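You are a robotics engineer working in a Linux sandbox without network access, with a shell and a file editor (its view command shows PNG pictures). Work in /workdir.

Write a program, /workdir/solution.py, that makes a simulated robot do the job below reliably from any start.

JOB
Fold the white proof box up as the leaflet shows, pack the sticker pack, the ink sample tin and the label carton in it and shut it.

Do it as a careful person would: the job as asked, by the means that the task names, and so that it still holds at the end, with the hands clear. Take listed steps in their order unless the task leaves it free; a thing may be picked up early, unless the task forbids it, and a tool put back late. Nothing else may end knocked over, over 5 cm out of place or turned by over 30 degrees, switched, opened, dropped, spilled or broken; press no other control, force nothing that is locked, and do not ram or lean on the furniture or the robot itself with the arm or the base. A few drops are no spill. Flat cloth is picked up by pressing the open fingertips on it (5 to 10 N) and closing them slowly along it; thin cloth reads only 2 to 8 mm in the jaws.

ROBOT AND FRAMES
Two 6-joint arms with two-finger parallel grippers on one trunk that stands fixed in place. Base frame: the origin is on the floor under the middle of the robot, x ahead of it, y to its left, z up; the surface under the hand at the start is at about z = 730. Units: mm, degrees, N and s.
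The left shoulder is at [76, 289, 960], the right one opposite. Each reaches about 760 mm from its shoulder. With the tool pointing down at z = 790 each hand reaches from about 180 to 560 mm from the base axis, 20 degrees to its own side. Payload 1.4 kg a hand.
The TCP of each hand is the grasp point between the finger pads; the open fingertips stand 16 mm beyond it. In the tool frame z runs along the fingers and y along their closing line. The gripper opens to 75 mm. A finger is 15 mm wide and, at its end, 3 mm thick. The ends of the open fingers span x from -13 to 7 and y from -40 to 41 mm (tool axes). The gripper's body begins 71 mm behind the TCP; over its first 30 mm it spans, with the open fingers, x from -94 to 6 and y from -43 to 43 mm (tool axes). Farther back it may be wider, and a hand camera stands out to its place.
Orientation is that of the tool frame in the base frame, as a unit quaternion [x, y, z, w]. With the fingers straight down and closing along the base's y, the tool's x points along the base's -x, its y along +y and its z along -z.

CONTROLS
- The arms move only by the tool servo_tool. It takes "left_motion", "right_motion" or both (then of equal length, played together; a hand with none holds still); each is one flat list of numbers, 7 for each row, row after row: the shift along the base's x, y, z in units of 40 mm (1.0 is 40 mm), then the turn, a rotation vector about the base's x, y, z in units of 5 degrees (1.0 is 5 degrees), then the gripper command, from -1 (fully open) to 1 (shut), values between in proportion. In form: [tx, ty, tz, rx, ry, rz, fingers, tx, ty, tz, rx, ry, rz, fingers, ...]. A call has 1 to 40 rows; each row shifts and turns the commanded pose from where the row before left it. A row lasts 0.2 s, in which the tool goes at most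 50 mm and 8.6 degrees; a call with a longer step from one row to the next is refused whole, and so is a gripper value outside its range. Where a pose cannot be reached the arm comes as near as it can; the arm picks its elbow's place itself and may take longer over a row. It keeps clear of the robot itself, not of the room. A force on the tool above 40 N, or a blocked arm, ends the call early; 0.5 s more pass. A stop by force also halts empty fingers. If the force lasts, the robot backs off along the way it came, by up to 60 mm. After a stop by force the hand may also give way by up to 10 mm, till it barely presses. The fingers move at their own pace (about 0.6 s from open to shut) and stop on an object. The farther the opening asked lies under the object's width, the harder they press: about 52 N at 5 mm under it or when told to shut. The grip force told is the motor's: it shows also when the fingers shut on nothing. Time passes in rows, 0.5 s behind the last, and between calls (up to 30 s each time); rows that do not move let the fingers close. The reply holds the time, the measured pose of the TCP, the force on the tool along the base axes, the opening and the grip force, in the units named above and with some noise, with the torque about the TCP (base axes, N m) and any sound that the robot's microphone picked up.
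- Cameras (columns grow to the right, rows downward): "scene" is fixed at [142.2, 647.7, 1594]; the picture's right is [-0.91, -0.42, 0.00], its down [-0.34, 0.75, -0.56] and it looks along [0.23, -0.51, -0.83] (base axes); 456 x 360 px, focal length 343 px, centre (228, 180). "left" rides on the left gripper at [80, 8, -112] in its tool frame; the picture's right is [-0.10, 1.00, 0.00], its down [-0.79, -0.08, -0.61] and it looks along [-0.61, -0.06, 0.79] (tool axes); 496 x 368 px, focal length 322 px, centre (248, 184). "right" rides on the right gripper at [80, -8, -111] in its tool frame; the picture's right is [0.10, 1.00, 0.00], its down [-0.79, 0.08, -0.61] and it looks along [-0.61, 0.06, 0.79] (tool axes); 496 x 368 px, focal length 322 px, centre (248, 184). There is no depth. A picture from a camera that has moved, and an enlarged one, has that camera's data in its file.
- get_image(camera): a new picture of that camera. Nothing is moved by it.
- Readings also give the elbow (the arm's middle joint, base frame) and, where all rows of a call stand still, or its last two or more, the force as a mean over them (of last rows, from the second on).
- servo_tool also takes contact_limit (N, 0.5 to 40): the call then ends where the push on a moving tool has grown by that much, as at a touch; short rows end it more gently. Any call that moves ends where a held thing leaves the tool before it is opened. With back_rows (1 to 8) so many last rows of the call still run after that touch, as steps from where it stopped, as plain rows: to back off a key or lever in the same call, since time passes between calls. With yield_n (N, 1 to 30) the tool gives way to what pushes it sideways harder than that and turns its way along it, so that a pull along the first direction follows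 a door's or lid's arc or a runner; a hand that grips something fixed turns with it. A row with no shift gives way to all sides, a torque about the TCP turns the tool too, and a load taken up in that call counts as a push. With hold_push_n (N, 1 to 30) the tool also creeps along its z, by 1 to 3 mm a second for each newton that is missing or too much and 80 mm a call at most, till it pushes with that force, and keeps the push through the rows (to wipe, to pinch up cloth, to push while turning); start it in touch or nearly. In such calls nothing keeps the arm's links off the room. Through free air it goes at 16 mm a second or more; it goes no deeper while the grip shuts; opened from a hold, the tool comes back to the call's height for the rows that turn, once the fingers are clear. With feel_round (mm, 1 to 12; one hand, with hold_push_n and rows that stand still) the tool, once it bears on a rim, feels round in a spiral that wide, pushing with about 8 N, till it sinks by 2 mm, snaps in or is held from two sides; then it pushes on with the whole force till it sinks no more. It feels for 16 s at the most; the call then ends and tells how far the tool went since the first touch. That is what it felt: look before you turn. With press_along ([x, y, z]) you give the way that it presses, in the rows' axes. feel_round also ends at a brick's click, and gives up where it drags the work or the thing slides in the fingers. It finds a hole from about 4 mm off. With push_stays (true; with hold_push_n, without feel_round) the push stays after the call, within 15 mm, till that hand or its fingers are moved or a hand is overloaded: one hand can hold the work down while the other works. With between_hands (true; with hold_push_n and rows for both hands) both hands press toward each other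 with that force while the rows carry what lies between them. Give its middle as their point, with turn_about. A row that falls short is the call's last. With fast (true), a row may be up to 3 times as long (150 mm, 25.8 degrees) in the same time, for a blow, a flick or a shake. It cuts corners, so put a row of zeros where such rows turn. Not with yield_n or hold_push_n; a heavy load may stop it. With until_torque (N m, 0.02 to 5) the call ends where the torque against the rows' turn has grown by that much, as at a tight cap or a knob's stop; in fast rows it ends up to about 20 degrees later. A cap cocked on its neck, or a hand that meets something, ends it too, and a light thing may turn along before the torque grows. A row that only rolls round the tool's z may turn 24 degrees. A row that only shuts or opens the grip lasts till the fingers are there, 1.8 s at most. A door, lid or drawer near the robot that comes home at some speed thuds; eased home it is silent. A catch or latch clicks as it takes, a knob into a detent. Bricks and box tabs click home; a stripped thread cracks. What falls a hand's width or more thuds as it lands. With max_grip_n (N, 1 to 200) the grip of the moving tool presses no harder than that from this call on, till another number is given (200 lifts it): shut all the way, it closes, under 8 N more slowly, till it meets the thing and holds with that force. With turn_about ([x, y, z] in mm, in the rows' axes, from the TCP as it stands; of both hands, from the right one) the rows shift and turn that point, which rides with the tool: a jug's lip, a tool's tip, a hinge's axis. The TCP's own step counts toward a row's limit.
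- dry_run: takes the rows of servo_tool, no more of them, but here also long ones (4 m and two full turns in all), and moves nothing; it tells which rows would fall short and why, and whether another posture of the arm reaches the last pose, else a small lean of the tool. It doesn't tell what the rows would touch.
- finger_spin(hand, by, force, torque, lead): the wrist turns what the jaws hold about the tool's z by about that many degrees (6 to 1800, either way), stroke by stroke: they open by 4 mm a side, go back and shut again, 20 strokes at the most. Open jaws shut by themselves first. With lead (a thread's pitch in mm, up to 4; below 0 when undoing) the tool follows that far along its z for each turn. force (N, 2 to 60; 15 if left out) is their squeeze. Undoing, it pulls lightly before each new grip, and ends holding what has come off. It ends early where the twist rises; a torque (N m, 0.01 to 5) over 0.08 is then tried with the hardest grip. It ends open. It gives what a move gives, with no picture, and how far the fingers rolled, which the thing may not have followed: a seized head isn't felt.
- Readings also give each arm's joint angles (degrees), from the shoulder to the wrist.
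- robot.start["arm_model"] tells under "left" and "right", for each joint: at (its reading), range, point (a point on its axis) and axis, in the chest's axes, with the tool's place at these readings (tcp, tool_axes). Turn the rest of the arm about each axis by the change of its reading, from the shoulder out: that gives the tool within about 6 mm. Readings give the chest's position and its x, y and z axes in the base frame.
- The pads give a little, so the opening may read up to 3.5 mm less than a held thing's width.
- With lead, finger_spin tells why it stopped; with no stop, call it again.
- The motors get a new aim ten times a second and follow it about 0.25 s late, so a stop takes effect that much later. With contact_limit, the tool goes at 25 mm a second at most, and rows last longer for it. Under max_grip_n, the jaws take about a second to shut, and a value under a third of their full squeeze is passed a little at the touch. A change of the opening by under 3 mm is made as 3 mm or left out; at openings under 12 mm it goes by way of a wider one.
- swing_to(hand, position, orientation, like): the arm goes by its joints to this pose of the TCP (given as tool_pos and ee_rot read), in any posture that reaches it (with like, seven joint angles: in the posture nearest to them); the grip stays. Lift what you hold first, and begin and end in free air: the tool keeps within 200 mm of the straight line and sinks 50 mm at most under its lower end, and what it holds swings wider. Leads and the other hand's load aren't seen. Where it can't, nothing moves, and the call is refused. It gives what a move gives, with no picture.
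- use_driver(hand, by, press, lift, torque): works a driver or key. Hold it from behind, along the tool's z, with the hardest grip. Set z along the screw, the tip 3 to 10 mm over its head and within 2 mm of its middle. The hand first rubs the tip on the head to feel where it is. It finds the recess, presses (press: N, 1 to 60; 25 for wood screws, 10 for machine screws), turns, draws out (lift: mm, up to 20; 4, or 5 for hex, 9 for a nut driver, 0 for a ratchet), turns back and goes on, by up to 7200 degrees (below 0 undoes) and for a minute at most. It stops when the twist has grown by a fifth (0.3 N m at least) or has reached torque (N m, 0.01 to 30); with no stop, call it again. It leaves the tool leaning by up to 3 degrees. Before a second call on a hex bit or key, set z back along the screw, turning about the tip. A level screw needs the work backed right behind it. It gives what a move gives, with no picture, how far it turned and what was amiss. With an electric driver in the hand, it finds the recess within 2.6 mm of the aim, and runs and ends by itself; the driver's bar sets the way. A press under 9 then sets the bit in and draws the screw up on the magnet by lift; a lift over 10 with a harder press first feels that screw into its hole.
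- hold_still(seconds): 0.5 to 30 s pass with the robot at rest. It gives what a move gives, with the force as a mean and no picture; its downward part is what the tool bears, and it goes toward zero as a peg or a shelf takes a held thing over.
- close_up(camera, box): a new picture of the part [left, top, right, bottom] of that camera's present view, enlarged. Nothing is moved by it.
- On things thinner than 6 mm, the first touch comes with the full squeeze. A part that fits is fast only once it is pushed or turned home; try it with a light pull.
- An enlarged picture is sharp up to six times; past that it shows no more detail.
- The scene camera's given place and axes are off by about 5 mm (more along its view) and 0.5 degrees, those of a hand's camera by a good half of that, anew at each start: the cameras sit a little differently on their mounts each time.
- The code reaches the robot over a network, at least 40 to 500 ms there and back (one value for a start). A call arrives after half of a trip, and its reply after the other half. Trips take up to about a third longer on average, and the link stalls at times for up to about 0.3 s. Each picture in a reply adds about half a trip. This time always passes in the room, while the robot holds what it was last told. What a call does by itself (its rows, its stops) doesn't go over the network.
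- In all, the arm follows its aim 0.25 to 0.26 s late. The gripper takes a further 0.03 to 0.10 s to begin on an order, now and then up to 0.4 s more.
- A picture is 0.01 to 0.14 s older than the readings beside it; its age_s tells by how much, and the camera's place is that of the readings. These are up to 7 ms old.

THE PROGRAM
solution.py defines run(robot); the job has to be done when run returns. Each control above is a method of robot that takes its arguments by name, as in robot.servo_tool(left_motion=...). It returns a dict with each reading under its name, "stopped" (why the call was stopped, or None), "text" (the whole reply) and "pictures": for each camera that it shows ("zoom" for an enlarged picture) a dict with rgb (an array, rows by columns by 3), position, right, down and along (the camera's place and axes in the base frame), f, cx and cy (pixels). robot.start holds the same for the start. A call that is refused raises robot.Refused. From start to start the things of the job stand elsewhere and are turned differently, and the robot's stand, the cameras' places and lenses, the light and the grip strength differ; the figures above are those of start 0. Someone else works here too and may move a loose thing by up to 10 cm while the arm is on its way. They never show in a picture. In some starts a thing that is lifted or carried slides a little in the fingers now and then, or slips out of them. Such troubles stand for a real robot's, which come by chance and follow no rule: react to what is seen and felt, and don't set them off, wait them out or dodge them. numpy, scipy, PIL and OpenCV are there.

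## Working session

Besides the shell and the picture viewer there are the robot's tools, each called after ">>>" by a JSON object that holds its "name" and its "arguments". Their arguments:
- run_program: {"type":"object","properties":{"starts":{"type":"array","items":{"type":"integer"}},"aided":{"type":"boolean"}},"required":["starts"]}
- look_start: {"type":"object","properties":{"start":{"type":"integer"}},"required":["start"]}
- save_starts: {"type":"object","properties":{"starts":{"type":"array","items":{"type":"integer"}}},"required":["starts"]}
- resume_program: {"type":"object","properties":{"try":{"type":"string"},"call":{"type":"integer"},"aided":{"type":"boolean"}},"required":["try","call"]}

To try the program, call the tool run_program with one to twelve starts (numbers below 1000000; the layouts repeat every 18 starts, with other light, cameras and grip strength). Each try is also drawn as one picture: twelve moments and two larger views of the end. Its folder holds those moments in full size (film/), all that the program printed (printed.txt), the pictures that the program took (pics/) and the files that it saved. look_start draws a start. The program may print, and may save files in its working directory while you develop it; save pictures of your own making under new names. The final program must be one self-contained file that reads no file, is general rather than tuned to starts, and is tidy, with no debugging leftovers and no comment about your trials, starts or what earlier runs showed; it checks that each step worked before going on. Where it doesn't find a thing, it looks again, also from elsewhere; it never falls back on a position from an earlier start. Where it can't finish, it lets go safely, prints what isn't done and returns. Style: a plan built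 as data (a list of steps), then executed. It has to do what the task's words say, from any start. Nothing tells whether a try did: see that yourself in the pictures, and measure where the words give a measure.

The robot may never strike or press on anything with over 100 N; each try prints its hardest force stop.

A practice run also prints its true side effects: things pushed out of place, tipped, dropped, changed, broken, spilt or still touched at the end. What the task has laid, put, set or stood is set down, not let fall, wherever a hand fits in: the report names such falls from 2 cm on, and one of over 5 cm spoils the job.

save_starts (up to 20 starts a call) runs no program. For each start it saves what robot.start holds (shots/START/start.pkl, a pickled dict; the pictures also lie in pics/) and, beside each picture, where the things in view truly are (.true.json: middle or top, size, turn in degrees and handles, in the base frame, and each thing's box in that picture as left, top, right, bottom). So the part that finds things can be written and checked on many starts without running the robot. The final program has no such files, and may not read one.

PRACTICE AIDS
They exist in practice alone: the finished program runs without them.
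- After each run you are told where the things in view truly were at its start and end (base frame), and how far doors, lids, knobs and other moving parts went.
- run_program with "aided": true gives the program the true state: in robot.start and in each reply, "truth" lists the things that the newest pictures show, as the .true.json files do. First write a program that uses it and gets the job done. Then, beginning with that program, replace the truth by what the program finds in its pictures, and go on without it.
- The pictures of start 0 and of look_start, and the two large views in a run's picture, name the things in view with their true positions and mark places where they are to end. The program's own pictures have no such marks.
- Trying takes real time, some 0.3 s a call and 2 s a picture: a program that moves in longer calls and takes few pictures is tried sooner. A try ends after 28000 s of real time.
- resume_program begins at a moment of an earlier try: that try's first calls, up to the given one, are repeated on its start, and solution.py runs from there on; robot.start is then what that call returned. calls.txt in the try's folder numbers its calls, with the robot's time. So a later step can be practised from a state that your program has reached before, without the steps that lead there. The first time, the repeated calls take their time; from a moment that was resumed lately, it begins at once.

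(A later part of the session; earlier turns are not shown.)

>>> {"name": "run_program", "arguments": {"starts": [48,49,50,51,52,53,55,56,58,59,64,65], "aided": true}}

```text
start 48: the program ran to its end; ended at 2276 s after 1120 calls; force stops 0; side effects: none; picture: runs/105_start48/film.png
truly, at the start (base frame, mm): white proof box middle [481.0, 125.0, 731.0], turned 36.0 degrees; sticker pack middle [351.0, -285.0, 749.0], turned -76.0 degrees; white proof box inside top [480.0, 126.0, 733.0], turned 36.0 degrees; ink sample tin middle [438.0, -273.0, 753.0], turned -79.0 degrees; label carton middle [525.0, -247.0, 752.0], turned -83.0 degrees; proofs board middle [442.0, -267.0, 737.0], turned -79.0 degrees; white proof box left back ear middle [322.0, 147.0, 731.0], turned to 0.0 degrees (shut 90.0, open 0.0); white proof box left side middle [387.0, 56.0, 731.0], turned to 0.0 degrees (shut 90.0, open 0.0); white proof box left lid wing middle [265.0, 242.0, 731.0], turned to 0.0 degrees (shut 90.0, open 0.0); white proof box left front ear middle [453.0, -35.0, 731.0], turned to -0.0 degrees (shut 90.0, open 0.0); white proof box back wall middle [416.0, 215.0, 731.0], turned to -0.0 degrees (shut 90.0, open 0.0); white proof box lid middle [354.0, 302.0, 731.0], turned to 0.0 degrees (shut 90.0, open 0.0); white proof box front wall middle [547.0, 34.0, 731.0], turned to -0.0 degrees (shut 90.0, open 0.0); white proof box wall top middle [564.0, 11.0, 731.0], turned to -0.0 degrees (shut 90.0, open 0.0); white proof box inner wall middle [580.0, -11.0, 731.0], turned to -0.0 degrees (shut 90.0, open 0.0); white proof box right back ear middle [511.0, 283.0, 731.0], turned to 0.0 degrees (shut 90.0, open 0.0)
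truly, at the end (base frame, mm): white proof box middle [407.0, 95.0, 731.0], turned 15.0 degrees; white proof box inside top [406.0, 97.0, 733.0], turned 15.0 degrees; ink sample tin middle [446.0, 136.0, 747.0], turned -62.0 degrees; label carton middle [428.0, 72.0, 746.0], turned -165.0 degrees; white proof box back wall middle [384.0, 180.0, 757.0], turned to 87.9 degrees (shut 90.0, open 0.0); white proof box lid middle [405.0, 102.0, 778.0], turned to 94.4 degrees (shut 90.0, open 0.0); white proof box left back ear middle [324.0, 158.0, 756.0], turned to 92.2 degrees (shut 90.0, open 0.0); white proof box right back ear middle [447.0, 192.0, 757.0], turned to 90.3 degrees (shut 90.0, open 0.0); white proof box right lid wing middle [490.0, 122.0, 759.0], turned to 88.9 degrees (shut 90.0, open 0.0); white proof box left side middle [319.0, 71.0, 757.0], turned to 90.2 degrees (shut 90.0, open 0.0); white proof box right side middle [495.0, 119.0, 757.0], turned to 89.6 degrees (shut 90.0, open 0.0); white proof box wall top middle [428.0, 14.0, 782.0], turned to 90.3 degrees (shut 90.0, open 0.0); white proof box inner wall middle [427.0, 18.0, 757.0], turned to 88.9 degrees (shut 90.0, open 0.0); white proof box front wall middle [429.0, 11.0, 757.0], turned to 89.4 degrees (shut 90.0, open 0.0); white proof box left front ear middle [368.0, -2.0, 756.0], turned to 89.6 degrees (shut 90.0, open 0.0); proofs board middle [442.0, -267.0, 737.0], turned -79.0 degrees
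truly, parts that move: white proof box left back ear turns from 90 (shut) to 0 (open) degrees: 0 at the start, -6.4 to 157.6 on the way, 92.2 at the end; white proof box left side turns from 90 (shut) to 0 (open) degrees: 0 at the start, 0 to 137 on the way, 90.2 at the end; white proof box left lid wing turns from 90 (shut) to 0 (open) degrees: 0 at the start, 0 to 163.9 on the way, 97.7 at the end; white proof box left front ear turns from 90 (shut) to 0 (open) degrees: -0 at the start, -6.4 to 150.9 on the way, 89.6 at the end; white proof box back wall turns from 90 (shut) to 0 (open) degrees: -0 at the start, -1.6 to 90.6 on the way, 87.9 at the end; white proof box lid turns from 90 (shut) to 0 (open) degrees: 0 at the start, -0.5 to 94.4 on the way, 94.4 at the end; white proof box front wall turns from 90 (shut) to 0 (open) degrees: -0 at the start, -1.4 to 92.9 on the way, 89.4 at the end; white proof box wall top turns from 90 (shut) to 0 (open) degrees: -0 at the start, -0.3 to 92 on the way, 90.3 at the end

start 49: the program ran to its end; ended at 2373 s after 1227 calls; force stops 0; side effects: none; picture: runs/105_start49/film.png
truly, at the start (base frame, mm): white proof box middle [362.0, 59.0, 731.0], turned -11.0 degrees; sticker pack middle [306.0, -268.0, 749.0], turned -82.0 degrees; white proof box inside top [362.0, 61.0, 733.0], turned -11.0 degrees; ink sample tin middle [394.0, -265.0, 753.0], turned -85.0 degrees; label carton middle [483.0, -249.0, 752.0], turned -89.0 degrees; white proof box left side middle [247.0, 81.0, 731.0], turned to 0.0 degrees (shut 90.0, open 0.0); proofs board middle [398.0, -260.0, 737.0], turned -85.0 degrees; white proof box left front ear middle [226.0, -29.0, 731.0], turned to -0.0 degrees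 (shut 90.0, open 0.0); white proof box inner wall middle [330.0, -106.0, 731.0], turned to -0.0 degrees (shut 90.0, open 0.0); white proof box left back ear middle [269.0, 190.0, 731.0], turned to 0.0 degrees (shut 90.0, open 0.0); white proof box front wall middle [340.0, -51.0, 731.0], turned to -0.0 degrees (shut 90.0, open 0.0); white proof box wall top middle [335.0, -79.0, 731.0], turned to -0.0 degrees (shut 90.0, open 0.0); white proof box back wall middle [383.0, 169.0, 731.0], turned to -0.0 degrees (shut 90.0, open 0.0); white proof box right front ear middle [455.0, -74.0, 731.0], turned to -0.0 degrees (shut 90.0, open 0.0); white proof box right side middle [476.0, 37.0, 731.0], turned to 0.0 degrees (shut 90.0, open 0.0); white proof box left lid wing middle [299.0, 297.0, 731.0], turned to 0.0 degrees (shut 90.0, open 0.0)
truly, at the end (base frame, mm): white proof box middle [367.0, 96.0, 731.0], turned 7.0 degrees; white proof box inside top [367.0, 98.0, 733.0], turned 7.0 degrees; proofs board middle [399.0, -260.0, 737.0], turned -85.0 degrees; white proof box back wall middle [356.0, 183.0, 757.0], turned to 87.6 degrees (shut 90.0, open 0.0); white proof box left back ear middle [294.0, 171.0, 757.0], turned to 90.7 degrees (shut 90.0, open 0.0); white proof box right back ear middle [420.0, 186.0, 757.0], turned to 90.6 degrees (shut 90.0, open 0.0); white proof box left front ear middle [315.0, 6.0, 757.0], turned to 89.6 degrees (shut 90.0, open 0.0); white proof box wall top middle [377.0, 13.0, 782.0], turned to 82.2 degrees (shut 90.0, open 0.0); white proof box front wall middle [378.0, 10.0, 757.0], turned to 89.5 degrees (shut 90.0, open 0.0); white proof box inner wall middle [377.0, 17.0, 758.0], turned to 96.9 degrees (shut 90.0,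 open 0.0); white proof box lid flap middle [376.0, 21.0, 760.0], turned to 87.0 degrees (shut 90.0, open 0.0); white proof box lid middle [366.0, 103.0, 781.0], turned to 92.7 degrees (shut 90.0, open 0.0); white proof box left lid wing middle [279.0, 89.0, 762.0], turned to 87.9 degrees (shut 90.0, open 0.0); white proof box left side middle [276.0, 85.0, 757.0], turned to 89.6 degrees (shut 90.0, open 0.0); white proof box right lid wing middle [452.0, 111.0, 762.0], turned to 93.1 degrees (shut 90.0, open 0.0); white proof box right side middle [458.0, 107.0, 757.0], turned to 89.5 degrees (shut 90.0, open 0.0)
truly, parts that move: white proof box left side turns from 90 (shut) to 0 (open) degrees: 0 at the start, 0 to 133.3 on the way, 89.6 at the end; white proof box left front ear turns from 90 (shut) to 0 (open) degrees: -0 at the start, -0.6 to 151.3 on the way, 89.6 at the end; white proof box inner wall turns from 90 (shut) to 0 (open) degrees: -0 at the start, -0 to 125.5 on the way, 96.9 at the end; white proof box left back ear turns from 90 (shut) to 0 (open) degrees: 0 at the start, -0.6 to 157.6 on the way, 90.7 at the end; white proof box front wall turns from 90 (shut) to 0 (open) degrees: -0 at the start, -1.3 to 95.4 on the way, 89.5 at the end; white proof box wall top turns from 90 (shut) to 0 (open) degrees: -0 at the start, -0.3 to 82.4 on the way, 82.2 at the end; white proof box back wall turns from 90 (shut) to 0 (open) degrees: -0 at the start, -1.3 to 90.6 on the way, 87.6 at the end; white proof box right front ear turns from 90 (shut) to 0 (open) degrees: -0 at the start, -3.7 to 150.8 on the way, 89.6 at the end

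start 50: the program ran to its end; ended at 2172 s after 1142 calls; force stops 0; side effects: none; picture: runs/105_start50/film.png
truly, at the start (base frame, mm): white proof box middle [484.0, 165.0, 731.0], turned -13.0 degrees; sticker pack middle [419.0, -212.0, 749.0], turned -62.0 degrees; white proof box inside top [484.0, 166.0, 733.0], turned -13.0 degrees; ink sample tin middle [502.0, -180.0, 753.0], turned -65.0 degrees; label carton middle [580.0, -134.0, 752.0], turned -69.0 degrees; white proof box left side middle [370.0, 191.0, 731.0], turned to 0.0 degrees (shut 90.0, open 0.0); white proof box left front ear middle [345.0, 81.0, 731.0], turned to -0.0 degrees (shut 90.0, open 0.0); white proof box front wall middle [459.0, 56.0, 731.0], turned to -0.0 degrees (shut 90.0, open 0.0); white proof box wall top middle [453.0, 28.0, 731.0], turned to -0.0 degrees (shut 90.0, open 0.0); white proof box left back ear middle [396.0, 299.0, 731.0], turned to 0.0 degrees (shut 90.0, open 0.0); white proof box inner wall middle [446.0, 1.0, 731.0], turned to -0.0 degrees (shut 90.0, open 0.0); white proof box back wall middle [509.0, 274.0, 731.0], turned to -0.0 degrees (shut 90.0, open 0.0); white proof box right side middle [598.0, 139.0, 731.0], turned to 0.0 degrees (shut 90.0, open 0.0); white proof box right front ear middle [572.0, 29.0, 731.0], turned to -0.0 degrees (shut 90.0, open 0.0); white proof box left lid wing middle [430.0, 405.0, 731.0], turned to 0.0 degrees (shut 90.0, open 0.0); proofs board middle [504.0, -173.0, 737.0], turned -65.0 degrees
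truly, at the end (base frame, mm): white proof box middle [436.0, 82.0, 731.0], turned 9.0 degrees; sticker pack middle [395.0, 108.0, 743.0], turned 9.0 degrees; white proof box inside top [436.0, 84.0, 733.0], turned 9.0 degrees; ink sample tin middle [476.0, 118.0, 747.0], turned -54.0 degrees; label carton middle [456.0, 59.0, 746.0], turned 9.0 degrees; proofs board middle [504.0, -173.0, 737.0], turned -65.0 degrees; white proof box left back ear middle [361.0, 155.0, 757.0], turned to 89.4 degrees (shut 90.0, open 0.0); white proof box back wall middle [423.0, 169.0, 757.0], turned to 87.5 degrees (shut 90.0, open 0.0); white proof box left front ear middle [387.0, -9.0, 757.0], turned to 89.6 degrees (shut 90.0, open 0.0); white proof box wall top middle [449.0, 0.0, 782.0], turned to 88.2 degrees (shut 90.0, open 0.0); white proof box right back ear middle [487.0, 174.0, 757.0], turned to 89.9 degrees (shut 90.0, open 0.0); white proof box front wall middle [449.0, -3.0, 757.0], turned to 89.4 degrees (shut 90.0, open 0.0); white proof box inner wall middle [448.0, 4.0, 757.0], turned to 90.9 degrees (shut 90.0, open 0.0); white proof box lid middle [435.0, 90.0, 783.0], turned to 91.8 degrees (shut 90.0, open 0.0); white proof box left side middle [345.0, 69.0, 757.0], turned to 89.8 degrees (shut 90.0, open 0.0)
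truly, parts that move: white proof box left side turns from 90 (shut) to 0 (open) degrees: 0 at the start, 0 to 137.4 on the way, 89.8 at the end; white proof box left front ear turns from 90 (shut) to 0 (open) degrees: -0 at the start, -6 to 150.9 on the way, 89.6 at the end; white proof box front wall turns from 90 (shut) to 0 (open) degrees: -0 at the start, -1.4 to 91.4 on the way, 89.4 at the end; white proof box wall top turns from 90 (shut) to 0 (open) degrees: -0 at the start, -0.1 to 89.6 on the way, 88.2 at the end; white proof box left back ear turns from 90 (shut) to 0 (open) degrees: 0 at the start, -6 to 157.1 on the way, 89.4 at the end; white proof box inner wall turns from 90 (shut) to 0 (open) degrees: -0 at the start, -0 to 124.2 on the way, 90.9 at the end; white proof box back wall turns from 90 (shut) to 0 (open) degrees: -0 at the start, -1.5 to 90.5 on the way, 87.5 at the end; white proof box right side turns from 90 (shut) to 0 (open) degrees: 0 at the start, 0 to 148 on the way, 89.5 at the end

start 51: the program ran to its end; ended at 2903 s after 1532 calls; force stops 0; side effects: none; picture: runs/105_start51/film.png
truly, at the start (base frame, mm): white proof box middle [302.0, 73.0, 731.0], turned -21.0 degrees; sticker pack middle [386.0, -317.0, 749.0], turned -71.0 degrees; white proof box inside top [302.0, 74.0, 733.0], turned -21.0 degrees; ink sample tin middle [472.0, -298.0, 753.0], turned -74.0 degrees; label carton middle [556.0, -265.0, 752.0], turned -78.0 degrees; white proof box front wall middle [261.0, -32.0, 731.0], turned to -0.0 degrees (shut 90.0, open 0.0); white proof box wall top middle [251.0, -58.0, 731.0], turned to -0.0 degrees (shut 90.0, open 0.0); white proof box inner wall middle [241.0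, -84.0, 731.0], turned to -0.0 degrees (shut 90.0, open 0.0); white proof box right front ear middle [370.0, -74.0, 731.0], turned to -0.0 degrees (shut 90.0, open 0.0); proofs board middle [476.0, -292.0, 737.0], turned -74.0 degrees; white proof box right side middle [410.0, 31.0, 731.0], turned to 0.0 degrees (shut 90.0, open 0.0); white proof box left side middle [193.0, 115.0, 731.0], turned to 0.0 degrees (shut 90.0, open 0.0); white proof box back wall middle [342.0, 177.0, 731.0], turned to -0.0 degrees (shut 90.0, open 0.0); white proof box right back ear middle [450.0, 135.0, 731.0], turned to 0.0 degrees (shut 90.0, open 0.0); white proof box left back ear middle [233.0, 218.0, 731.0], turned to 0.0 degrees (shut 90.0, open 0.0); white proof box lid middle [380.0, 276.0, 731.0], turned to 0.0 degrees (shut 90.0, open 0.0)
truly, at the end (base frame, mm): white proof box middle [428.0, 49.0, 731.0], turned 13.0 degrees; white proof box inside top [428.0, 51.0, 733.0], turned 13.0 degrees; ink sample tin middle [464.0, 91.0, 747.0], turned 17.0 degrees; label carton middle [451.0, 27.0, 746.0], turned -167.0 degrees; proofs board middle [476.0, -292.0, 737.0], turned -74.0 degrees; white proof box left front ear middle [386.0, -46.0, 757.0], turned to 89.6 degrees (shut 90.0, open 0.0); white proof box wall top middle [447.0, -32.0, 782.0], turned to 81.2 degrees (shut 90.0, open 0.0); white proof box front wall middle [447.0, -36.0, 757.0], turned to 89.5 degrees (shut 90.0, open 0.0); white proof box inner wall middle [446.0, -29.0, 758.0], turned to 97.9 degrees (shut 90.0, open 0.0); white proof box back wall middle [408.0, 133.0, 757.0], turned to 90.2 degrees (shut 90.0, open 0.0); white proof box left back ear middle [347.0, 116.0, 757.0], turned to 89.7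 degrees (shut 90.0, open 0.0); white proof box left side middle [339.0, 28.0, 757.0], turned to 89.5 degrees (shut 90.0, open 0.0); white proof box left lid wing middle [342.0, 31.0, 759.0], turned to 87.9 degrees (shut 90.0, open 0.0); white proof box right back ear middle [471.0, 144.0, 757.0], turned to 89.9 degrees (shut 90.0, open 0.0); white proof box lid middle [427.0, 54.0, 778.0], turned to 92.1 degrees (shut 90.0, open 0.0)
truly, parts that move: white proof box front wall turns from 90 (shut) to 0 (open) degrees: -0 at the start, -2 to 95.8 on the way, 89.5 at the end; white proof box wall top turns from 90 (shut) to 0 (open) degrees: -0 at the start, -0.3 to 83.1 on the way, 81.2 at the end; white proof box inner wall turns from 90 (shut) to 0 (open) degrees: -0 at the start, -0 to 124.8 on the way, 97.9 at the end; white proof box right front ear turns from 90 (shut) to 0 (open) degrees: -0 at the start, -5.3 to 150.5 on the way, 89.9 at the end; white proof box right side turns from 90 (shut) to 0 (open) degrees: 0 at the start, 0 to 137.6 on the way, 89.5 at the end; white proof box left side turns from 90 (shut) to 0 (open) degrees: 0 at the start, 0 to 140.2 on the way, 89.5 at the end; white proof box back wall turns from 90 (shut) to 0 (open) degrees: -0 at the start, -1.3 to 90.5 on the way, 90.2 at the end; white proof box right back ear turns from 90 (shut) to 0 (open) degrees: 0 at the start, -5.3 to 155.8 on the way, 89.9 at the end

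start 52: the program ran to its end; ended at 2344 s after 1155 calls; force stops 1, the hardest at 40 N; side effects: none; picture: runs/105_start52/film.png
truly, at the start (base frame, mm): white proof box middle [454.0, 100.0, 731.0], turned -12.0 degrees; sticker pack middle [530.0, -173.0, 749.0], turned -135.0 degrees; white proof box inside top [454.0, 102.0, 733.0], turned -12.0 degrees; ink sample tin middle [585.0, -242.0, 753.0], turned -138.0 degrees; label carton middle [651.0, -303.0, 752.0], turned -142.0 degrees; white proof box left side middle [339.0, 123.0, 731.0], turned to 0.0 degrees (shut 90.0, open 0.0); white proof box left front ear middle [317.0, 13.0, 731.0], turned to -0.0 degrees (shut 90.0, open 0.0); white proof box front wall middle [431.0, -9.0, 731.0], turned to -0.0 degrees (shut 90.0, open 0.0); white proof box left back ear middle [362.0, 232.0, 731.0], turned to 0.0 degrees (shut 90.0, open 0.0); white proof box wall top middle [425.0, -37.0, 731.0], turned to -0.0 degrees (shut 90.0, open 0.0); white proof box inner wall middle [420.0, -65.0, 731.0], turned to -0.0 degrees (shut 90.0, open 0.0); white proof box back wall middle [476.0, 210.0, 731.0], turned to -0.0 degrees (shut 90.0, open 0.0); white proof box right side middle [568.0, 77.0, 731.0], turned to 0.0 degrees (shut 90.0, open 0.0); white proof box right front ear middle [545.0, -34.0, 731.0], turned to -0.0 degrees (shut 90.0, open 0.0); white proof box left lid wing middle [394.0, 338.0, 731.0], turned to 0.0 degrees (shut 90.0, open 0.0); white proof box right back ear middle [590.0, 186.0, 731.0], turned to 0.0 degrees (shut 90.0, open 0.0)
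truly, at the end (base frame, mm): white proof box middle [374.0, 98.0, 731.0], turned 7.0 degrees; sticker pack middle [333.0, 124.0, 743.0], turned -171.0 degrees; white proof box inside top [374.0, 99.0, 733.0], turned 7.0 degrees; ink sample tin middle [415.0, 130.0, 747.0], turned -114.0 degrees; label carton middle [389.0, 71.0, 746.0], turned -173.0 degrees; white proof box back wall middle [363.0, 185.0, 757.0], turned to 87.7 degrees (shut 90.0, open 0.0); white proof box left back ear middle [301.0, 171.0, 757.0], turned to 91.8 degrees (shut 90.0, open 0.0); white proof box right back ear middle [427.0, 187.0, 756.0], turned to 92.0 degrees (shut 90.0, open 0.0); proofs board middle [592.0, -242.0, 737.0], turned -138.0 degrees; white proof box left front ear middle [323.0, 7.0, 757.0], turned to 89.6 degrees (shut 90.0, open 0.0); white proof box wall top middle [385.0, 15.0, 782.0], turned to 84.1 degrees (shut 90.0, open 0.0); white proof box front wall middle [385.0, 12.0, 757.0], turned to 89.5 degrees (shut 90.0, open 0.0); white proof box inner wall middle [384.0, 19.0, 758.0], turned to 95.1 degrees (shut 90.0, open 0.0); white proof box lid flap middle [384.0, 23.0, 758.0], turned to 86.7 degrees (shut 90.0, open 0.0); white proof box lid middle [374.0, 105.0, 780.0], turned to 93.1 degrees (shut 90.0, open 0.0); white proof box left side middle [283.0, 86.0, 757.0], turned to 89.6 degrees (shut 90.0, open 0.0)
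truly, parts that move: white proof box left side turns from 90 (shut) to 0 (open) degrees: 0 at the start, 0 to 137.5 on the way, 89.6 at the end; white proof box left front ear turns from 90 (shut) to 0 (open) degrees: -0 at the start, -6.2 to 151.7 on the way, 89.6 at the end; white proof box front wall turns from 90 (shut) to 0 (open) degrees: -0 at the start, -3.5 to 90.7 on the way, 89.5 at the end; white proof box left back ear turns from 90 (shut) to 0 (open) degrees: 0 at the start, -6.2 to 157.1 on the way, 91.8 at the end; white proof box wall top turns from 90 (shut) to 0 (open) degrees: -0 at the start, -0.3 to 85.6 on the way, 84.1 at the end; white proof box inner wall turns from 90 (shut) to 0 (open) degrees: -0 at the start, -0 to 127.6 on the way, 95.1 at the end; white proof box back wall turns from 90 (shut) to 0 (open) degrees: -0 at the start, -1.5 to 90.6 on the way, 87.7 at the end; white proof box right side turns from 90 (shut) to 0 (open) degrees: 0 at the start, 0 to 148.7 on the way, 90.4 at the end

start 53: the program ran to its end; ended at 2460 s after 1085 calls; force stops 0; side effects: none; picture: runs/105_start53/film.png
truly, at the start (base frame, mm): white proof box middle [283.0, 120.0, 731.0], turned -15.0 degrees; sticker pack middle [351.0, -342.0, 749.0], turned 24.0 degrees; white proof box inside top [284.0, 121.0, 733.0], turned -15.0 degrees; ink sample tin middle [324.0, -258.0, 753.0], turned 21.0 degrees; label carton middle [283.0, -177.0, 752.0], turned 17.0 degrees; white proof box wall top middle [248.0, -16.0, 731.0], turned to -0.0 degrees (shut 90.0, open 0.0); white proof box front wall middle [255.0, 11.0, 731.0], turned to -0.0 degrees (shut 90.0, open 0.0); white proof box inner wall middle [241.0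, -43.0, 731.0], turned to -0.0 degrees (shut 90.0, open 0.0); white proof box right front ear middle [368.0, -19.0, 731.0], turned to -0.0 degrees (shut 90.0, open 0.0); proofs board middle [318.0, -255.0, 737.0], turned 21.0 degrees; white proof box right side middle [396.0, 90.0, 731.0], turned to 0.0 degrees (shut 90.0, open 0.0); white proof box left side middle [170.0, 149.0, 731.0], turned to -0.0 degrees (shut 90.0, open 0.0); white proof box back wall middle [311.0, 228.0, 731.0], turned to -0.0 degrees (shut 90.0, open 0.0); white proof box right back ear middle [424.0, 198.0, 731.0], turned to 0.0 degrees (shut 90.0, open 0.0); white proof box left back ear middle [199.0, 256.0, 731.0], turned to 0.0 degrees (shut 90.0, open 0.0); white proof box lid middle [338.0, 331.0, 731.0], turned to 0.0 degrees (shut 90.0, open 0.0)
truly, at the end (base frame, mm): white proof box middle [378.0, 37.0, 731.0], turned 8.0 degrees; white proof box inside top [378.0, 38.0, 733.0], turned 8.0 degrees; ink sample tin middle [420.0, 72.0, 747.0], turned -58.0 degrees; label carton middle [390.0, 7.0, 746.0], turned 8.0 degrees; proofs board middle [318.0, -255.0, 737.0], turned 21.0 degrees; white proof box left front ear middle [328.0, -54.0, 756.0], turned to 89.6 degrees (shut 90.0, open 0.0); white proof box wall top middle [390.0, -46.0, 782.0], turned to 85.4 degrees (shut 90.0, open 0.0); white proof box front wall middle [390.0, -49.0, 757.0], turned to 89.4 degrees (shut 90.0, open 0.0); white proof box inner wall middle [389.0, -42.0, 757.0], turned to 93.8 degrees (shut 90.0, open 0.0); white proof box lid flap middle [388.0, -38.0, 761.0], turned to 87.4 degrees (shut 90.0, open 0.0); white proof box left side middle [288.0, 25.0, 757.0], turned to 90.8 degrees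 (shut 90.0, open 0.0); white proof box left lid wing middle [292.0, 29.0, 762.0], turned to 90.5 degrees (shut 90.0, open 0.0); white proof box back wall middle [367.0, 123.0, 757.0], turned to 87.8 degrees (shut 90.0, open 0.0); white proof box left back ear middle [305.0, 109.0, 756.0], turned to 92.5 degrees (shut 90.0, open 0.0); white proof box lid middle [377.0, 44.0, 781.0], turned to 92.3 degrees (shut 90.0, open 0.0); white proof box right back ear middle [430.0, 127.0, 757.0], turned to 91.8 degrees (shut 90.0, open 0.0)
truly, parts that move: white proof box wall top turns from 90 (shut) to 0 (open) degrees: -0 at the start, -0.4 to 86.6 on the way, 85.4 at the end; white proof box front wall turns from 90 (shut) to 0 (open) degrees: -0 at the start, -2.6 to 91.8 on the way, 89.4 at the end; white proof box inner wall turns from 90 (shut) to 0 (open) degrees: -0 at the start, -0 to 127.6 on the way, 93.8 at the end; white proof box right front ear turns from 90 (shut) to 0 (open) degrees: -0 at the start, -31.7 to 149.5 on the way, 89.6 at the end; white proof box right side turns from 90 (shut) to 0 (open) degrees: 0 at the start, 0 to 147.6 on the way, 89.7 at the end; white proof box left side turns from 90 (shut) to 0 (open) degrees: -0 at the start, -0 to 142.6 on the way, 90.8 at the end; white proof box back wall turns from 90 (shut) to 0 (open) degrees: -0 at the start, -1.5 to 91.3 on the way, 87.8 at the end; white proof box right back ear turns from 90 (shut) to 0 (open) degrees: 0 at the start, -31.7 to 154 on the way, 91.8 at the end

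start 55: the program ran to its end; ended at 2329 s after 1248 calls; force stops 1, the hardest at 40 N; side effects: none; picture: runs/105_start55/film.png
truly, at the start (base frame, mm): white proof box middle [367.0, 178.0, 731.0], turned -17.0 degrees; sticker pack middle [481.0, -272.0, 749.0], turned 86.0 degrees; white proof box inside top [368.0, 180.0, 733.0], turned -17.0 degrees; ink sample tin middle [394.0, -257.0, 753.0], turned 83.0 degrees; label carton middle [304.0, -255.0, 752.0], turned 79.0 degrees; white proof box front wall middle [335.0, 71.0, 731.0], turned to -0.0 degrees (shut 90.0, open 0.0); white proof box wall top middle [327.0, 44.0, 731.0], turned to -0.0 degrees (shut 90.0, open 0.0); white proof box left front ear middle [223.0, 104.0, 731.0], turned to -0.0 degrees (shut 90.0, open 0.0); white proof box inner wall middle [319.0, 17.0, 731.0], turned to -0.0 degrees (shut 90.0, open 0.0); white proof box left side middle [255.0, 211.0, 731.0], turned to 0.0 degrees (shut 90.0, open 0.0); white proof box right front ear middle [446.0, 37.0, 731.0], turned to -0.0 degrees (shut 90.0, open 0.0); white proof box right side middle [479.0, 145.0, 731.0], turned to 0.0 degrees (shut 90.0, open 0.0); white proof box back wall middle [399.0, 285.0, 731.0], turned to -0.0 degrees (shut 90.0, open 0.0); white proof box left back ear middle [287.0, 318.0, 731.0], turned to 0.0 degrees (shut 90.0, open 0.0); proofs board middle [389.0, -261.0, 737.0], turned 83.0 degrees; white proof box right back ear middle [511.0, 251.0, 731.0], turned to 0.0 degrees (shut 90.0, open 0.0)
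truly, at the end (base frame, mm): white proof box middle [391.0, 104.0, 731.0], turned 1.0 degrees; sticker pack middle [360.0, 136.0, 743.0], turned 1.0 degrees; white proof box inside top [391.0, 106.0, 733.0], turned 1.0 degrees; ink sample tin middle [432.0, 136.0, 747.0], turned 116.0 degrees; proofs board middle [389.0, -261.0, 737.0], turned 83.0 degrees; white proof box left back ear middle [327.0, 186.0, 757.0], turned to 91.7 degrees (shut 90.0, open 0.0); white proof box back wall middle [390.0, 191.0, 757.0], turned to 88.8 degrees (shut 90.0, open 0.0); white proof box right back ear middle [454.0, 187.0, 757.0], turned to 91.0 degrees (shut 90.0, open 0.0); white proof box wall top middle [392.0, 20.0, 782.0], turned to 84.3 degrees (shut 90.0, open 0.0); white proof box left front ear middle [329.0, 20.0, 757.0], turned to 89.6 degrees (shut 90.0, open 0.0); white proof box front wall middle [392.0, 17.0, 757.0], turned to 89.5 degrees (shut 90.0, open 0.0); white proof box inner wall middle [392.0, 24.0, 758.0], turned to 94.8 degrees (shut 90.0, open 0.0); white proof box left lid wing middle [304.0, 107.0, 759.0], turned to 91.0 degrees (shut 90.0, open 0.0); white proof box lid middle [391.0, 110.0, 778.0], turned to 93.5 degrees (shut 90.0, open 0.0); white proof box left side middle [299.0, 103.0, 757.0], turned to 89.6 degrees (shut 90.0, open 0.0); white proof box right lid wing middle [478.0, 108.0, 759.0], turned to 90.9 degrees (shut 90.0, open 0.0)
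truly, parts that move: white proof box front wall turns from 90 (shut) to 0 (open) degrees: -0 at the start, -2.8 to 94.8 on the way, 89.5 at the end; white proof box wall top turns from 90 (shut) to 0 (open) degrees: -0 at the start, -0.4 to 84.6 on the way, 84.3 at the end; white proof box left front ear turns from 90 (shut) to 0 (open) degrees: -0 at the start, -10.6 to 151.5 on the way, 89.6 at the end; white proof box inner wall turns from 90 (shut) to 0 (open) degrees: -0 at the start, -0 to 125.5 on the way, 94.8 at the end; white proof box left side turns from 90 (shut) to 0 (open) degrees: 0 at the start, 0 to 139.5 on the way, 89.6 at the end; white proof box right front ear turns from 90 (shut) to 0 (open) degrees: -0 at the start, -15.5 to 151.2 on the way, 89.6 at the end; white proof box right side turns from 90 (shut) to 0 (open) degrees: 0 at the start, 0 to 143.4 on the way, 89.6 at the end; white proof box back wall turns from 90 (shut) to 0 (open) degrees: -0 at the start, -1.5 to 90.8 on the way, 88.8 at the end

start 56: the program ran to its end; ended at 2269 s after 1159 calls; force stops 0; side effects: none; picture: runs/105_start56/film.png
truly, at the start (base frame, mm): white proof box middle [322.0, 91.0, 731.0], turned -19.0 degrees; sticker pack middle [495.0, -217.0, 749.0], turned 105.0 degrees; white proof box inside top [323.0, 93.0, 733.0], turned -19.0 degrees; ink sample tin middle [408.0, -229.0, 753.0], turned 102.0 degrees; label carton middle [322.0, -256.0, 752.0], turned 98.0 degrees; white proof box front wall middle [285.0, -14.0, 731.0], turned to -0.0 degrees (shut 90.0, open 0.0); white proof box wall top middle [276.0, -41.0, 731.0], turned to -0.0 degrees (shut 90.0, open 0.0); white proof box left side middle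 [212.0, 130.0, 731.0], turned to 0.0 degrees (shut 90.0, open 0.0); white proof box inner wall middle [266.0, -67.0, 731.0], turned to -0.0 degrees (shut 90.0, open 0.0); white proof box right side middle [432.0, 52.0, 731.0], turned to 0.0 degrees (shut 90.0, open 0.0); white proof box right front ear middle [395.0, -54.0, 731.0], turned to -0.0 degrees (shut 90.0, open 0.0); white proof box back wall middle [360.0, 197.0, 731.0], turned to -0.0 degrees (shut 90.0, open 0.0); white proof box left back ear middle [250.0, 235.0, 731.0], turned to 0.0 degrees (shut 90.0, open 0.0); proofs board middle [404.0, -235.0, 737.0], turned 102.0 degrees; white proof box right back ear middle [469.0, 157.0, 731.0], turned to 0.0 degrees (shut 90.0, open 0.0); white proof box lid middle [395.0, 297.0, 731.0], turned to 0.0 degrees (shut 90.0, open 0.0)
truly, at the end (base frame, mm): white proof box middle [369.0, 99.0, 731.0], turned 7.0 degrees; sticker pack middle [336.0, 127.0, 743.0], turned 7.0 degrees; white proof box inside top [369.0, 101.0, 733.0], turned 7.0 degrees; proofs board middle [404.0, -237.0, 737.0], turned 101.0 degrees; white proof box back wall middle [359.0, 186.0, 757.0], turned to 88.3 degrees (shut 90.0, open 0.0); white proof box left back ear middle [296.0, 175.0, 757.0], turned to 89.7 degrees (shut 90.0, open 0.0); white proof box right back ear middle [423.0, 188.0, 756.0], turned to 92.9 degrees (shut 90.0, open 0.0); white proof box left front ear middle [317.0, 9.0, 757.0], turned to 89.6 degrees (shut 90.0, open 0.0); white proof box wall top middle [379.0, 16.0, 782.0], turned to 80.7 degrees (shut 90.0, open 0.0); white proof box front wall middle [379.0, 13.0, 757.0], turned to 89.5 degrees (shut 90.0, open 0.0); white proof box inner wall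 middle [378.0, 20.0, 758.0], turned to 98.4 degrees (shut 90.0, open 0.0); white proof box lid middle [368.0, 106.0, 778.0], turned to 94.0 degrees (shut 90.0, open 0.0); white proof box left side middle [278.0, 89.0, 757.0], turned to 89.6 degrees (shut 90.0, open 0.0); white proof box right lid wing middle [456.0, 113.0, 759.0], turned to 88.0 degrees (shut 90.0, open 0.0); white proof box right side middle [460.0, 110.0, 757.0], turned to 90.1 degrees (shut 90.0, open 0.0)
truly, parts that move: white proof box front wall turns from 90 (shut) to 0 (open) degrees: -0 at the start, -2.4 to 94.1 on the way, 89.5 at the end; white proof box wall top turns from 90 (shut) to 0 (open) degrees: -0 at the start, -0.2 to 81 on the way, 80.7 at the end; white proof box left side turns from 90 (shut) to 0 (open) degrees: 0 at the start, 0 to 139 on the way, 89.6 at the end; white proof box inner wall turns from 90 (shut) to 0 (open) degrees: -0 at the start, -0 to 125.8 on the way, 98.4 at the end; white proof box right side turns from 90 (shut) to 0 (open) degrees: 0 at the start, 0 to 140.4 on the way, 90.1 at the end; white proof box right front ear turns from 90 (shut) to 0 (open) degrees: -0 at the start, -8.9 to 150.3 on the way, 89.6 at the end; white proof box back wall turns from 90 (shut) to 0 (open) degrees: -0 at the start, -1.6 to 90.6 on the way, 88.3 at the end; white proof box left back ear turns from 90 (shut) to 0 (open) degrees: 0 at the start, -9.1 to 157.2 on the way, 89.7 at the end

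start 58: the program ran to its end; ended at 3104 s after 1751 calls; force stops 1, the hardest at 40 N; side effects: proof box left side is still touched; picture: runs/105_start58/film.png
truly, at the start (base frame, mm): white proof box middle [451.0, 147.0, 731.0], turned -10.0 degrees; sticker pack middle [724.0, -247.0, 749.0], turned 71.0 degrees; white proof box inside top [451.0, 149.0, 733.0], turned -10.0 degrees; ink sample tin middle [645.0, -210.0, 753.0], turned 68.0 degrees; label carton middle [558.0, -185.0, 752.0], turned 64.0 degrees; white proof box left front ear middle [317.0, 56.0, 731.0], turned to -0.0 degrees (shut 90.0, open 0.0); white proof box left side middle [336.0, 167.0, 731.0], turned to 0.0 degrees (shut 90.0, open 0.0); white proof box front wall middle [432.0, 37.0, 731.0], turned to -0.0 degrees (shut 90.0, open 0.0); white proof box wall top middle [427.0, 9.0, 731.0], turned to -0.0 degrees (shut 90.0, open 0.0); white proof box inner wall middle [422.0, -19.0, 731.0], turned to -0.0 degrees (shut 90.0, open 0.0); white proof box left back ear middle [355.0, 277.0, 731.0], turned to 0.0 degrees (shut 90.0, open 0.0); white proof box back wall middle [470.0, 257.0, 731.0], turned to -0.0 degrees (shut 90.0, open 0.0); white proof box right front ear middle [546.0, 16.0, 731.0], turned to -0.0 degrees (shut 90.0, open 0.0); white proof box right side middle [566.0, 127.0, 731.0], turned to 0.0 degrees (shut 90.0, open 0.0); white proof box left lid wing middle [384.0, 384.0, 731.0], turned to 0.0 degrees (shut 90.0, open 0.0); white proof box lid middle [489.0, 362.0, 731.0], turned to 0.0 degrees (shut 90.0, open 0.0)
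truly, at the end (base frame, mm): white proof box middle [374.0, 189.0, 732.0], turned 4.0 degrees; sticker pack middle [724.0, -247.0, 749.0], turned 71.0 degrees; white proof box inside top [374.0, 191.0, 733.0], turned 4.0 degrees; ink sample tin middle [645.0, -210.0, 753.0], turned 68.0 degrees; label carton middle [558.0, -185.0, 752.0], turned 64.0 degrees; white proof box left side middle [283.0, 182.0, 757.0], turned to 90.4 degrees (shut 90.0, open 0.0); white proof box left back ear middle [304.0, 268.0, 756.0], turned to 89.7 degrees (shut 90.0, open 0.0); white proof box wall top middle [380.0, 106.0, 782.0], turned to 82.5 degrees (shut 90.0, open 0.0); white proof box front wall middle [381.0, 103.0, 757.0], turned to 89.5 degrees (shut 90.0, open 0.0); white proof box back wall middle [365.0, 301.0, 732.0], turned to -0.0 degrees (shut 90.0, open 0.0); white proof box right back ear middle [431.0, 278.0, 757.0], turned to 87.5 degrees (shut 90.0, open 0.0); white proof box right side middle [466.0, 196.0, 757.0], turned to 88.9 degrees (shut 90.0, open 0.0); white proof box left lid wing middle [271.0, 404.0, 751.0], turned to 92.9 degrees (shut 90.0, open 0.0); white proof box lid middle [357.0, 407.0, 732.0], turned to 0.0 degrees (shut 90.0, open 0.0); white proof box right lid wing middle [445.0, 417.0, 751.0], turned to 86.8 degrees (shut 90.0, open 0.0); white proof box lid flap middle [349.0, 509.0, 732.0], turned to 0.1 degrees (shut 90.0, open 0.0)
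truly, parts that move: white proof box left front ear turns from 90 (shut) to 0 (open) degrees: -0 at the start, -4.9 to 151.1 on the way, 89.6 at the end; white proof box left side turns from 90 (shut) to 0 (open) degrees: 0 at the start, 0 to 136.2 on the way, 90.4 at the end; white proof box front wall turns from 90 (shut) to 0 (open) degrees: -0 at the start, -0.1 to 93.1 on the way, 89.5 at the end; white proof box wall top turns from 90 (shut) to 0 (open) degrees: -0 at the start, -4.8 to 85 on the way, 82.5 at the end; white proof box inner wall turns from 90 (shut) to 0 (open) degrees: -0 at the start, -0 to 125.9 on the way, 96.6 at the end; white proof box left back ear turns from 90 (shut) to 0 (open) degrees: 0 at the start, -4.9 to 157.7 on the way, 89.7 at the end; white proof box back wall turns from 90 (shut) to 0 (open) degrees: -0 at the start, -1.4 to 1.1 on the way, -0 at the end; white proof box right front ear turns from 90 (shut) to 0 (open) degrees: -0 at the start, -14.4 to 150.4 on the way, 90 at the end

start 59: the program ran to its end; ended at 2363 s after 1174 calls; force stops 2, the hardest at 40 N; side effects: none; picture: runs/105_start59/film.png
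truly, at the start (base frame, mm): white proof box middle [410.0, 108.0, 731.0], turned -23.0 degrees; sticker pack middle [542.0, -231.0, 749.0], turned 101.0 degrees; white proof box inside top [411.0, 110.0, 733.0], turned -23.0 degrees; ink sample tin middle [454.0, -239.0, 753.0], turned 98.0 degrees; label carton middle [366.0, -262.0, 752.0], turned 94.0 degrees; white proof box left front ear middle [259.0, 51.0, 731.0], turned to -0.0 degrees (shut 90.0, open 0.0); white proof box front wall middle [366.0, 6.0, 731.0], turned to -0.0 degrees (shut 90.0, open 0.0); white proof box wall top middle [355.0, -21.0, 731.0], turned to -0.0 degrees (shut 90.0, open 0.0); white proof box left side middle [303.0, 154.0, 731.0], turned to 0.0 degrees (shut 90.0, open 0.0); white proof box inner wall middle [344.0, -46.0, 731.0], turned to -0.0 degrees (shut 90.0, open 0.0); white proof box right front ear middle [473.0, -41.0, 731.0], turned to -0.0 degrees (shut 90.0, open 0.0); white proof box left back ear middle [347.0, 256.0, 731.0], turned to 0.0 degrees (shut 90.0, open 0.0); white proof box back wall middle [454.0, 211.0, 731.0], turned to -0.0 degrees (shut 90.0, open 0.0); white proof box right side middle [517.0, 62.0, 731.0], turned to 0.0 degrees (shut 90.0, open 0.0); proofs board middle [450.0, -245.0, 737.0], turned 98.0 degrees; white proof box right back ear middle [561.0, 164.0, 731.0], turned to 0.0 degrees (shut 90.0, open 0.0)
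truly, at the end (base frame, mm): white proof box middle [378.0, 121.0, 731.0], turned 16.0 degrees; sticker pack middle [340.0, 144.0, 743.0], turned 16.0 degrees; white proof box inside top [378.0, 123.0, 733.0], turned 16.0 degrees; ink sample tin middle [414.0, 164.0, 747.0], turned 116.0 degrees; proofs board middle [450.0, -245.0, 737.0], turned 98.0 degrees; white proof box back wall middle [355.0, 205.0, 757.0], turned to 87.8 degrees (shut 90.0, open 0.0); white proof box right back ear middle [417.0, 217.0, 756.0], turned to 93.4 degrees (shut 90.0, open 0.0); white proof box left back ear middle [295.0, 183.0, 757.0], turned to 92.4 degrees (shut 90.0, open 0.0); white proof box lid middle [376.0, 128.0, 781.0], turned to 92.2 degrees (shut 90.0, open 0.0); white proof box left front ear middle [341.0, 24.0, 757.0], turned to 89.6 degrees (shut 90.0, open 0.0); white proof box right lid wing middle [461.0, 148.0, 762.0], turned to 89.4 degrees (shut 90.0, open 0.0); white proof box right side middle [466.0, 146.0, 757.0], turned to 91.3 degrees (shut 90.0, open 0.0); white proof box left side middle [290.0, 96.0, 757.0], turned to 89.7 degrees (shut 90.0, open 0.0); white proof box wall top middle [401.0, 41.0, 782.0], turned to 83.7 degrees (shut 90.0, open 0.0); white proof box front wall middle [402.0, 38.0, 757.0], turned to 89.5 degrees (shut 90.0, open 0.0); white proof box inner wall middle [400.0, 44.0, 758.0], turned to 95.4 degrees (shut 90.0, open 0.0)
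truly, parts that move: white proof box left front ear turns from 90 (shut) to 0 (open) degrees: -0 at the start, -17.7 to 150.9 on the way, 89.6 at the end; white proof box front wall turns from 90 (shut) to 0 (open) degrees: -0 at the start, -4.9 to 93.8 on the way, 89.5 at the end; white proof box wall top turns from 90 (shut) to 0 (open) degrees: -0 at the start, -0.4 to 85.4 on the way, 83.7 at the end; white proof box left side turns from 90 (shut) to 0 (open) degrees: 0 at the start, 0 to 139.7 on the way, 89.7 at the end; white proof box inner wall turns from 90 (shut) to 0 (open) degrees: -0 at the start, -0 to 131.9 on the way, 95.4 at the end; white proof box right front ear turns from 90 (shut) to 0 (open) degrees: -0 at the start, -27.2 to 150.7 on the way, 89.6 at the end; white proof box left back ear turns from 90 (shut) to 0 (open) degrees: 0 at the start, -10.7 to 157.6 on the way, 92.4 at the end; white proof box back wall turns from 90 (shut) to 0 (open) degrees: -0 at the start, -1.9 to 90.8 on the way, 87.8 at the end

start 64: the program ran to its end; ended at 2346 s after 1071 calls; force stops 2, the hardest at 40 N; side effects: none; picture: runs/105_start64/film.png
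truly, at the start (base frame, mm): white proof box middle [382.0, 142.0, 731.0], turned 3.0 degrees; sticker pack middle [514.0, -198.0, 749.0], turned 161.0 degrees; white proof box inside top [382.0, 144.0, 733.0], turned 3.0 degrees; ink sample tin middle [476.0, -277.0, 753.0], turned 158.0 degrees; label carton middle [450.0, -364.0, 752.0], turned 154.0 degrees; white proof box left front ear middle [272.0, 23.0, 731.0], turned to -0.0 degrees (shut 90.0, open 0.0); white proof box left side middle [265.0, 135.0, 731.0], turned to -0.0 degrees (shut 90.0, open 0.0); white proof box front wall middle [389.0, 31.0, 731.0], turned to -0.0 degrees (shut 90.0, open 0.0); white proof box wall top middle [390.0, 3.0, 731.0], turned to -0.0 degrees (shut 90.0, open 0.0); white proof box inner wall middle [392.0, -25.0, 731.0], turned to -0.0 degrees (shut 90.0, open 0.0); white proof box left back ear middle [259.0, 246.0, 731.0], turned to 0.0 degrees (shut 90.0, open 0.0); white proof box right front ear middle [505.0, 37.0, 731.0], turned to -0.0 degrees (shut 90.0, open 0.0); white proof box back wall middle [375.0, 254.0, 731.0], turned to -0.0 degrees (shut 90.0, open 0.0); white proof box right side middle [498.0, 150.0, 731.0], turned to 0.0 degrees (shut 90.0, open 0.0); white proof box right back ear middle [491.0, 261.0, 731.0], turned to 0.0 degrees (shut 90.0, open 0.0); proofs board middle [479.0, -284.0, 737.0], turned 158.0 degrees
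truly, at the end (base frame, mm): white proof box middle [365.0, 120.0, 731.0], turned 15.0 degrees; sticker pack middle [514.0, -198.0, 749.0], turned 161.0 degrees; white proof box inside top [365.0, 121.0, 733.0], turned 15.0 degrees; ink sample tin middle [476.0, -277.0, 753.0], turned 158.0 degrees; label carton middle [450.0, -364.0, 752.0], turned 154.0 degrees; white proof box wall top middle [388.0, 39.0, 782.0], turned to 84.9 degrees (shut 90.0, open 0.0); white proof box left front ear middle [327.0, 23.0, 757.0], turned to 89.6 degrees (shut 90.0, open 0.0); white proof box inner wall middle [386.0, 43.0, 757.0], turned to 94.2 degrees (shut 90.0, open 0.0); white proof box front wall middle [388.0, 36.0, 757.0], turned to 89.4 degrees (shut 90.0, open 0.0); white proof box left side middle [277.0, 96.0, 757.0], turned to 89.9 degrees (shut 90.0, open 0.0); white proof box left back ear middle [282.0, 183.0, 757.0], turned to 90.1 degrees (shut 90.0, open 0.0); white proof box lid middle [322.0, 281.0, 835.0], turned to 13.6 degrees (shut 90.0, open 0.0); white proof box right side middle [454.0, 144.0, 757.0], turned to 88.9 degrees (shut 90.0, open 0.0); white proof box back wall middle [338.0, 221.0, 749.0], turned to 43.7 degrees (shut 90.0, open 0.0); white proof box right back ear middle [405.0, 217.0, 757.0], turned to 90.1 degrees (shut 90.0, open 0.0); white proof box right lid wing middle [410.0, 290.0, 848.0], turned to 87.2 degrees (shut 90.0, open 0.0)
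truly, parts that move: white proof box left front ear turns from 90 (shut) to 0 (open) degrees: -0 at the start, -2.7 to 151.3 on the way, 89.6 at the end; white proof box left side turns from 90 (shut) to 0 (open) degrees: -0 at the start, -0 to 131.5 on the way, 89.9 at the end; white proof box front wall turns from 90 (shut) to 0 (open) degrees: -0 at the start, -1 to 96.9 on the way, 89.4 at the end; white proof box wall top turns from 90 (shut) to 0 (open) degrees: -0 at the start, -0.4 to 86.6 on the way, 84.9 at the end; white proof box inner wall turns from 90 (shut) to 0 (open) degrees: -0 at the start, -0 to 125.1 on the way, 94.2 at the end; white proof box left back ear turns from 90 (shut) to 0 (open) degrees: 0 at the start, -2.1 to 157.1 on the way, 90.1 at the end; white proof box right front ear turns from 90 (shut) to 0 (open) degrees: -0 at the start, -27.8 to 150.7 on the way, 89.6 at the end; white proof box back wall turns from 90 (shut) to 0 (open) degrees: -0 at the start, -2.1 to 43.7 on the way, 43.7 at the end

start 65: the program ran to its end; ended at 1936 s after 1022 calls; force stops 0; side effects: none; picture: runs/105_start65/film.png
truly, at the start (base frame, mm): white proof box middle [343.0, 19.0, 731.0], turned 6.0 degrees; sticker pack middle [423.0, -231.0, 749.0], turned -158.0 degrees; white proof box inside top [343.0, 20.0, 733.0], turned 6.0 degrees; ink sample tin middle [447.0, -316.0, 753.0], turned -161.0 degrees; label carton middle [485.0, -399.0, 752.0], turned -165.0 degrees; white proof box left side middle [227.0, 6.0, 731.0], turned to 0.0 degrees (shut 90.0, open 0.0); white proof box left back ear middle [216.0, 117.0, 731.0], turned to 0.0 degrees (shut 90.0, open 0.0); white proof box back wall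 middle [331.0, 130.0, 731.0], turned to -0.0 degrees (shut 90.0, open 0.0); white proof box left front ear middle [239.0, -105.0, 731.0], turned to -0.0 degrees (shut 90.0, open 0.0); white proof box front wall middle [354.0, -93.0, 731.0], turned to -0.0 degrees (shut 90.0, open 0.0); white proof box wall top middle [357.0, -121.0, 731.0], turned to -0.0 degrees (shut 90.0, open 0.0); white proof box right side middle [459.0, 31.0, 731.0], turned to 0.0 degrees (shut 90.0, open 0.0); white proof box inner wall middle [360.0, -149.0, 731.0], turned to -0.0 degrees (shut 90.0, open 0.0); white proof box right back ear middle [447.0, 141.0, 731.0], turned to 0.0 degrees (shut 90.0, open 0.0); proofs board middle [453.0, -320.0, 737.0], turned -161.0 degrees; white proof box left lid wing middle [214.0, 228.0, 731.0], turned to 0.0 degrees (shut 90.0, open 0.0)
truly, at the end (base frame, mm): white proof box middle [373.0, 101.0, 731.0], turned 0.0 degrees; sticker pack middle [334.0, 131.0, 743.0], turned -178.0 degrees; white proof box inside top [373.0, 103.0, 733.0], turned 0.0 degrees; ink sample tin middle [419.0, 131.0, 747.0], turned 127.0 degrees; proofs board middle [453.0, -320.0, 737.0], turned -161.0 degrees; white proof box left back ear middle [309.0, 182.0, 757.0], turned to 94.7 degrees (shut 90.0, open 0.0); white proof box back wall middle [373.0, 187.0, 757.0], turned to 90.4 degrees (shut 90.0, open 0.0); white proof box right back ear middle [436.0, 182.0, 757.0], turned to 93.6 degrees (shut 90.0, open 0.0); white proof box wall top middle [373.0, 17.0, 782.0], turned to 81.8 degrees (shut 90.0, open 0.0); white proof box left front ear middle [311.0, 17.0, 757.0], turned to 89.6 degrees (shut 90.0, open 0.0); white proof box front wall middle [373.0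, 14.0, 757.0], turned to 89.5 degrees (shut 90.0, open 0.0); white proof box inner wall middle [373.0, 21.0, 758.0], turned to 97.3 degrees (shut 90.0, open 0.0); white proof box lid middle [373.0, 105.0, 779.0], turned to 91.0 degrees (shut 90.0, open 0.0); white proof box left lid wing middle [285.0, 102.0, 760.0], turned to 87.9 degrees (shut 90.0, open 0.0); white proof box left side middle [281.0, 101.0, 757.0], turned to 89.4 degrees (shut 90.0, open 0.0); white proof box right lid wing middle [457.0, 103.0, 760.0], turned to 98.1 degrees (shut 90.0, open 0.0)
truly, parts that move: white proof box left side turns from 90 (shut) to 0 (open) degrees: 0 at the start, 0 to 138.5 on the way, 89.4 at the end; white proof box left back ear turns from 90 (shut) to 0 (open) degrees: 0 at the start, -5.9 to 156.6 on the way, 94.7 at the end; white proof box back wall turns from 90 (shut) to 0 (open) degrees: -0 at the start, -1 to 91 on the way, 90.4 at the end; white proof box left front ear turns from 90 (shut) to 0 (open) degrees: -0 at the start, -5.7 to 152.1 on the way, 89.6 at the end; white proof box front wall turns from 90 (shut) to 0 (open) degrees: -0 at the start, -1.3 to 92.5 on the way, 89.5 at the end; white proof box wall top turns from 90 (shut) to 0 (open) degrees: -0 at the start, -0.2 to 82.1 on the way, 81.8 at the end; white proof box right side turns from 90 (shut) to 0 (open) degrees: 0 at the start, 0 to 141.8 on the way, 89.4 at the end; white proof box inner wall turns from 90 (shut) to 0 (open) degrees: -0 at the start, -0 to 124.2 on the way, 97.3 at the end
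```

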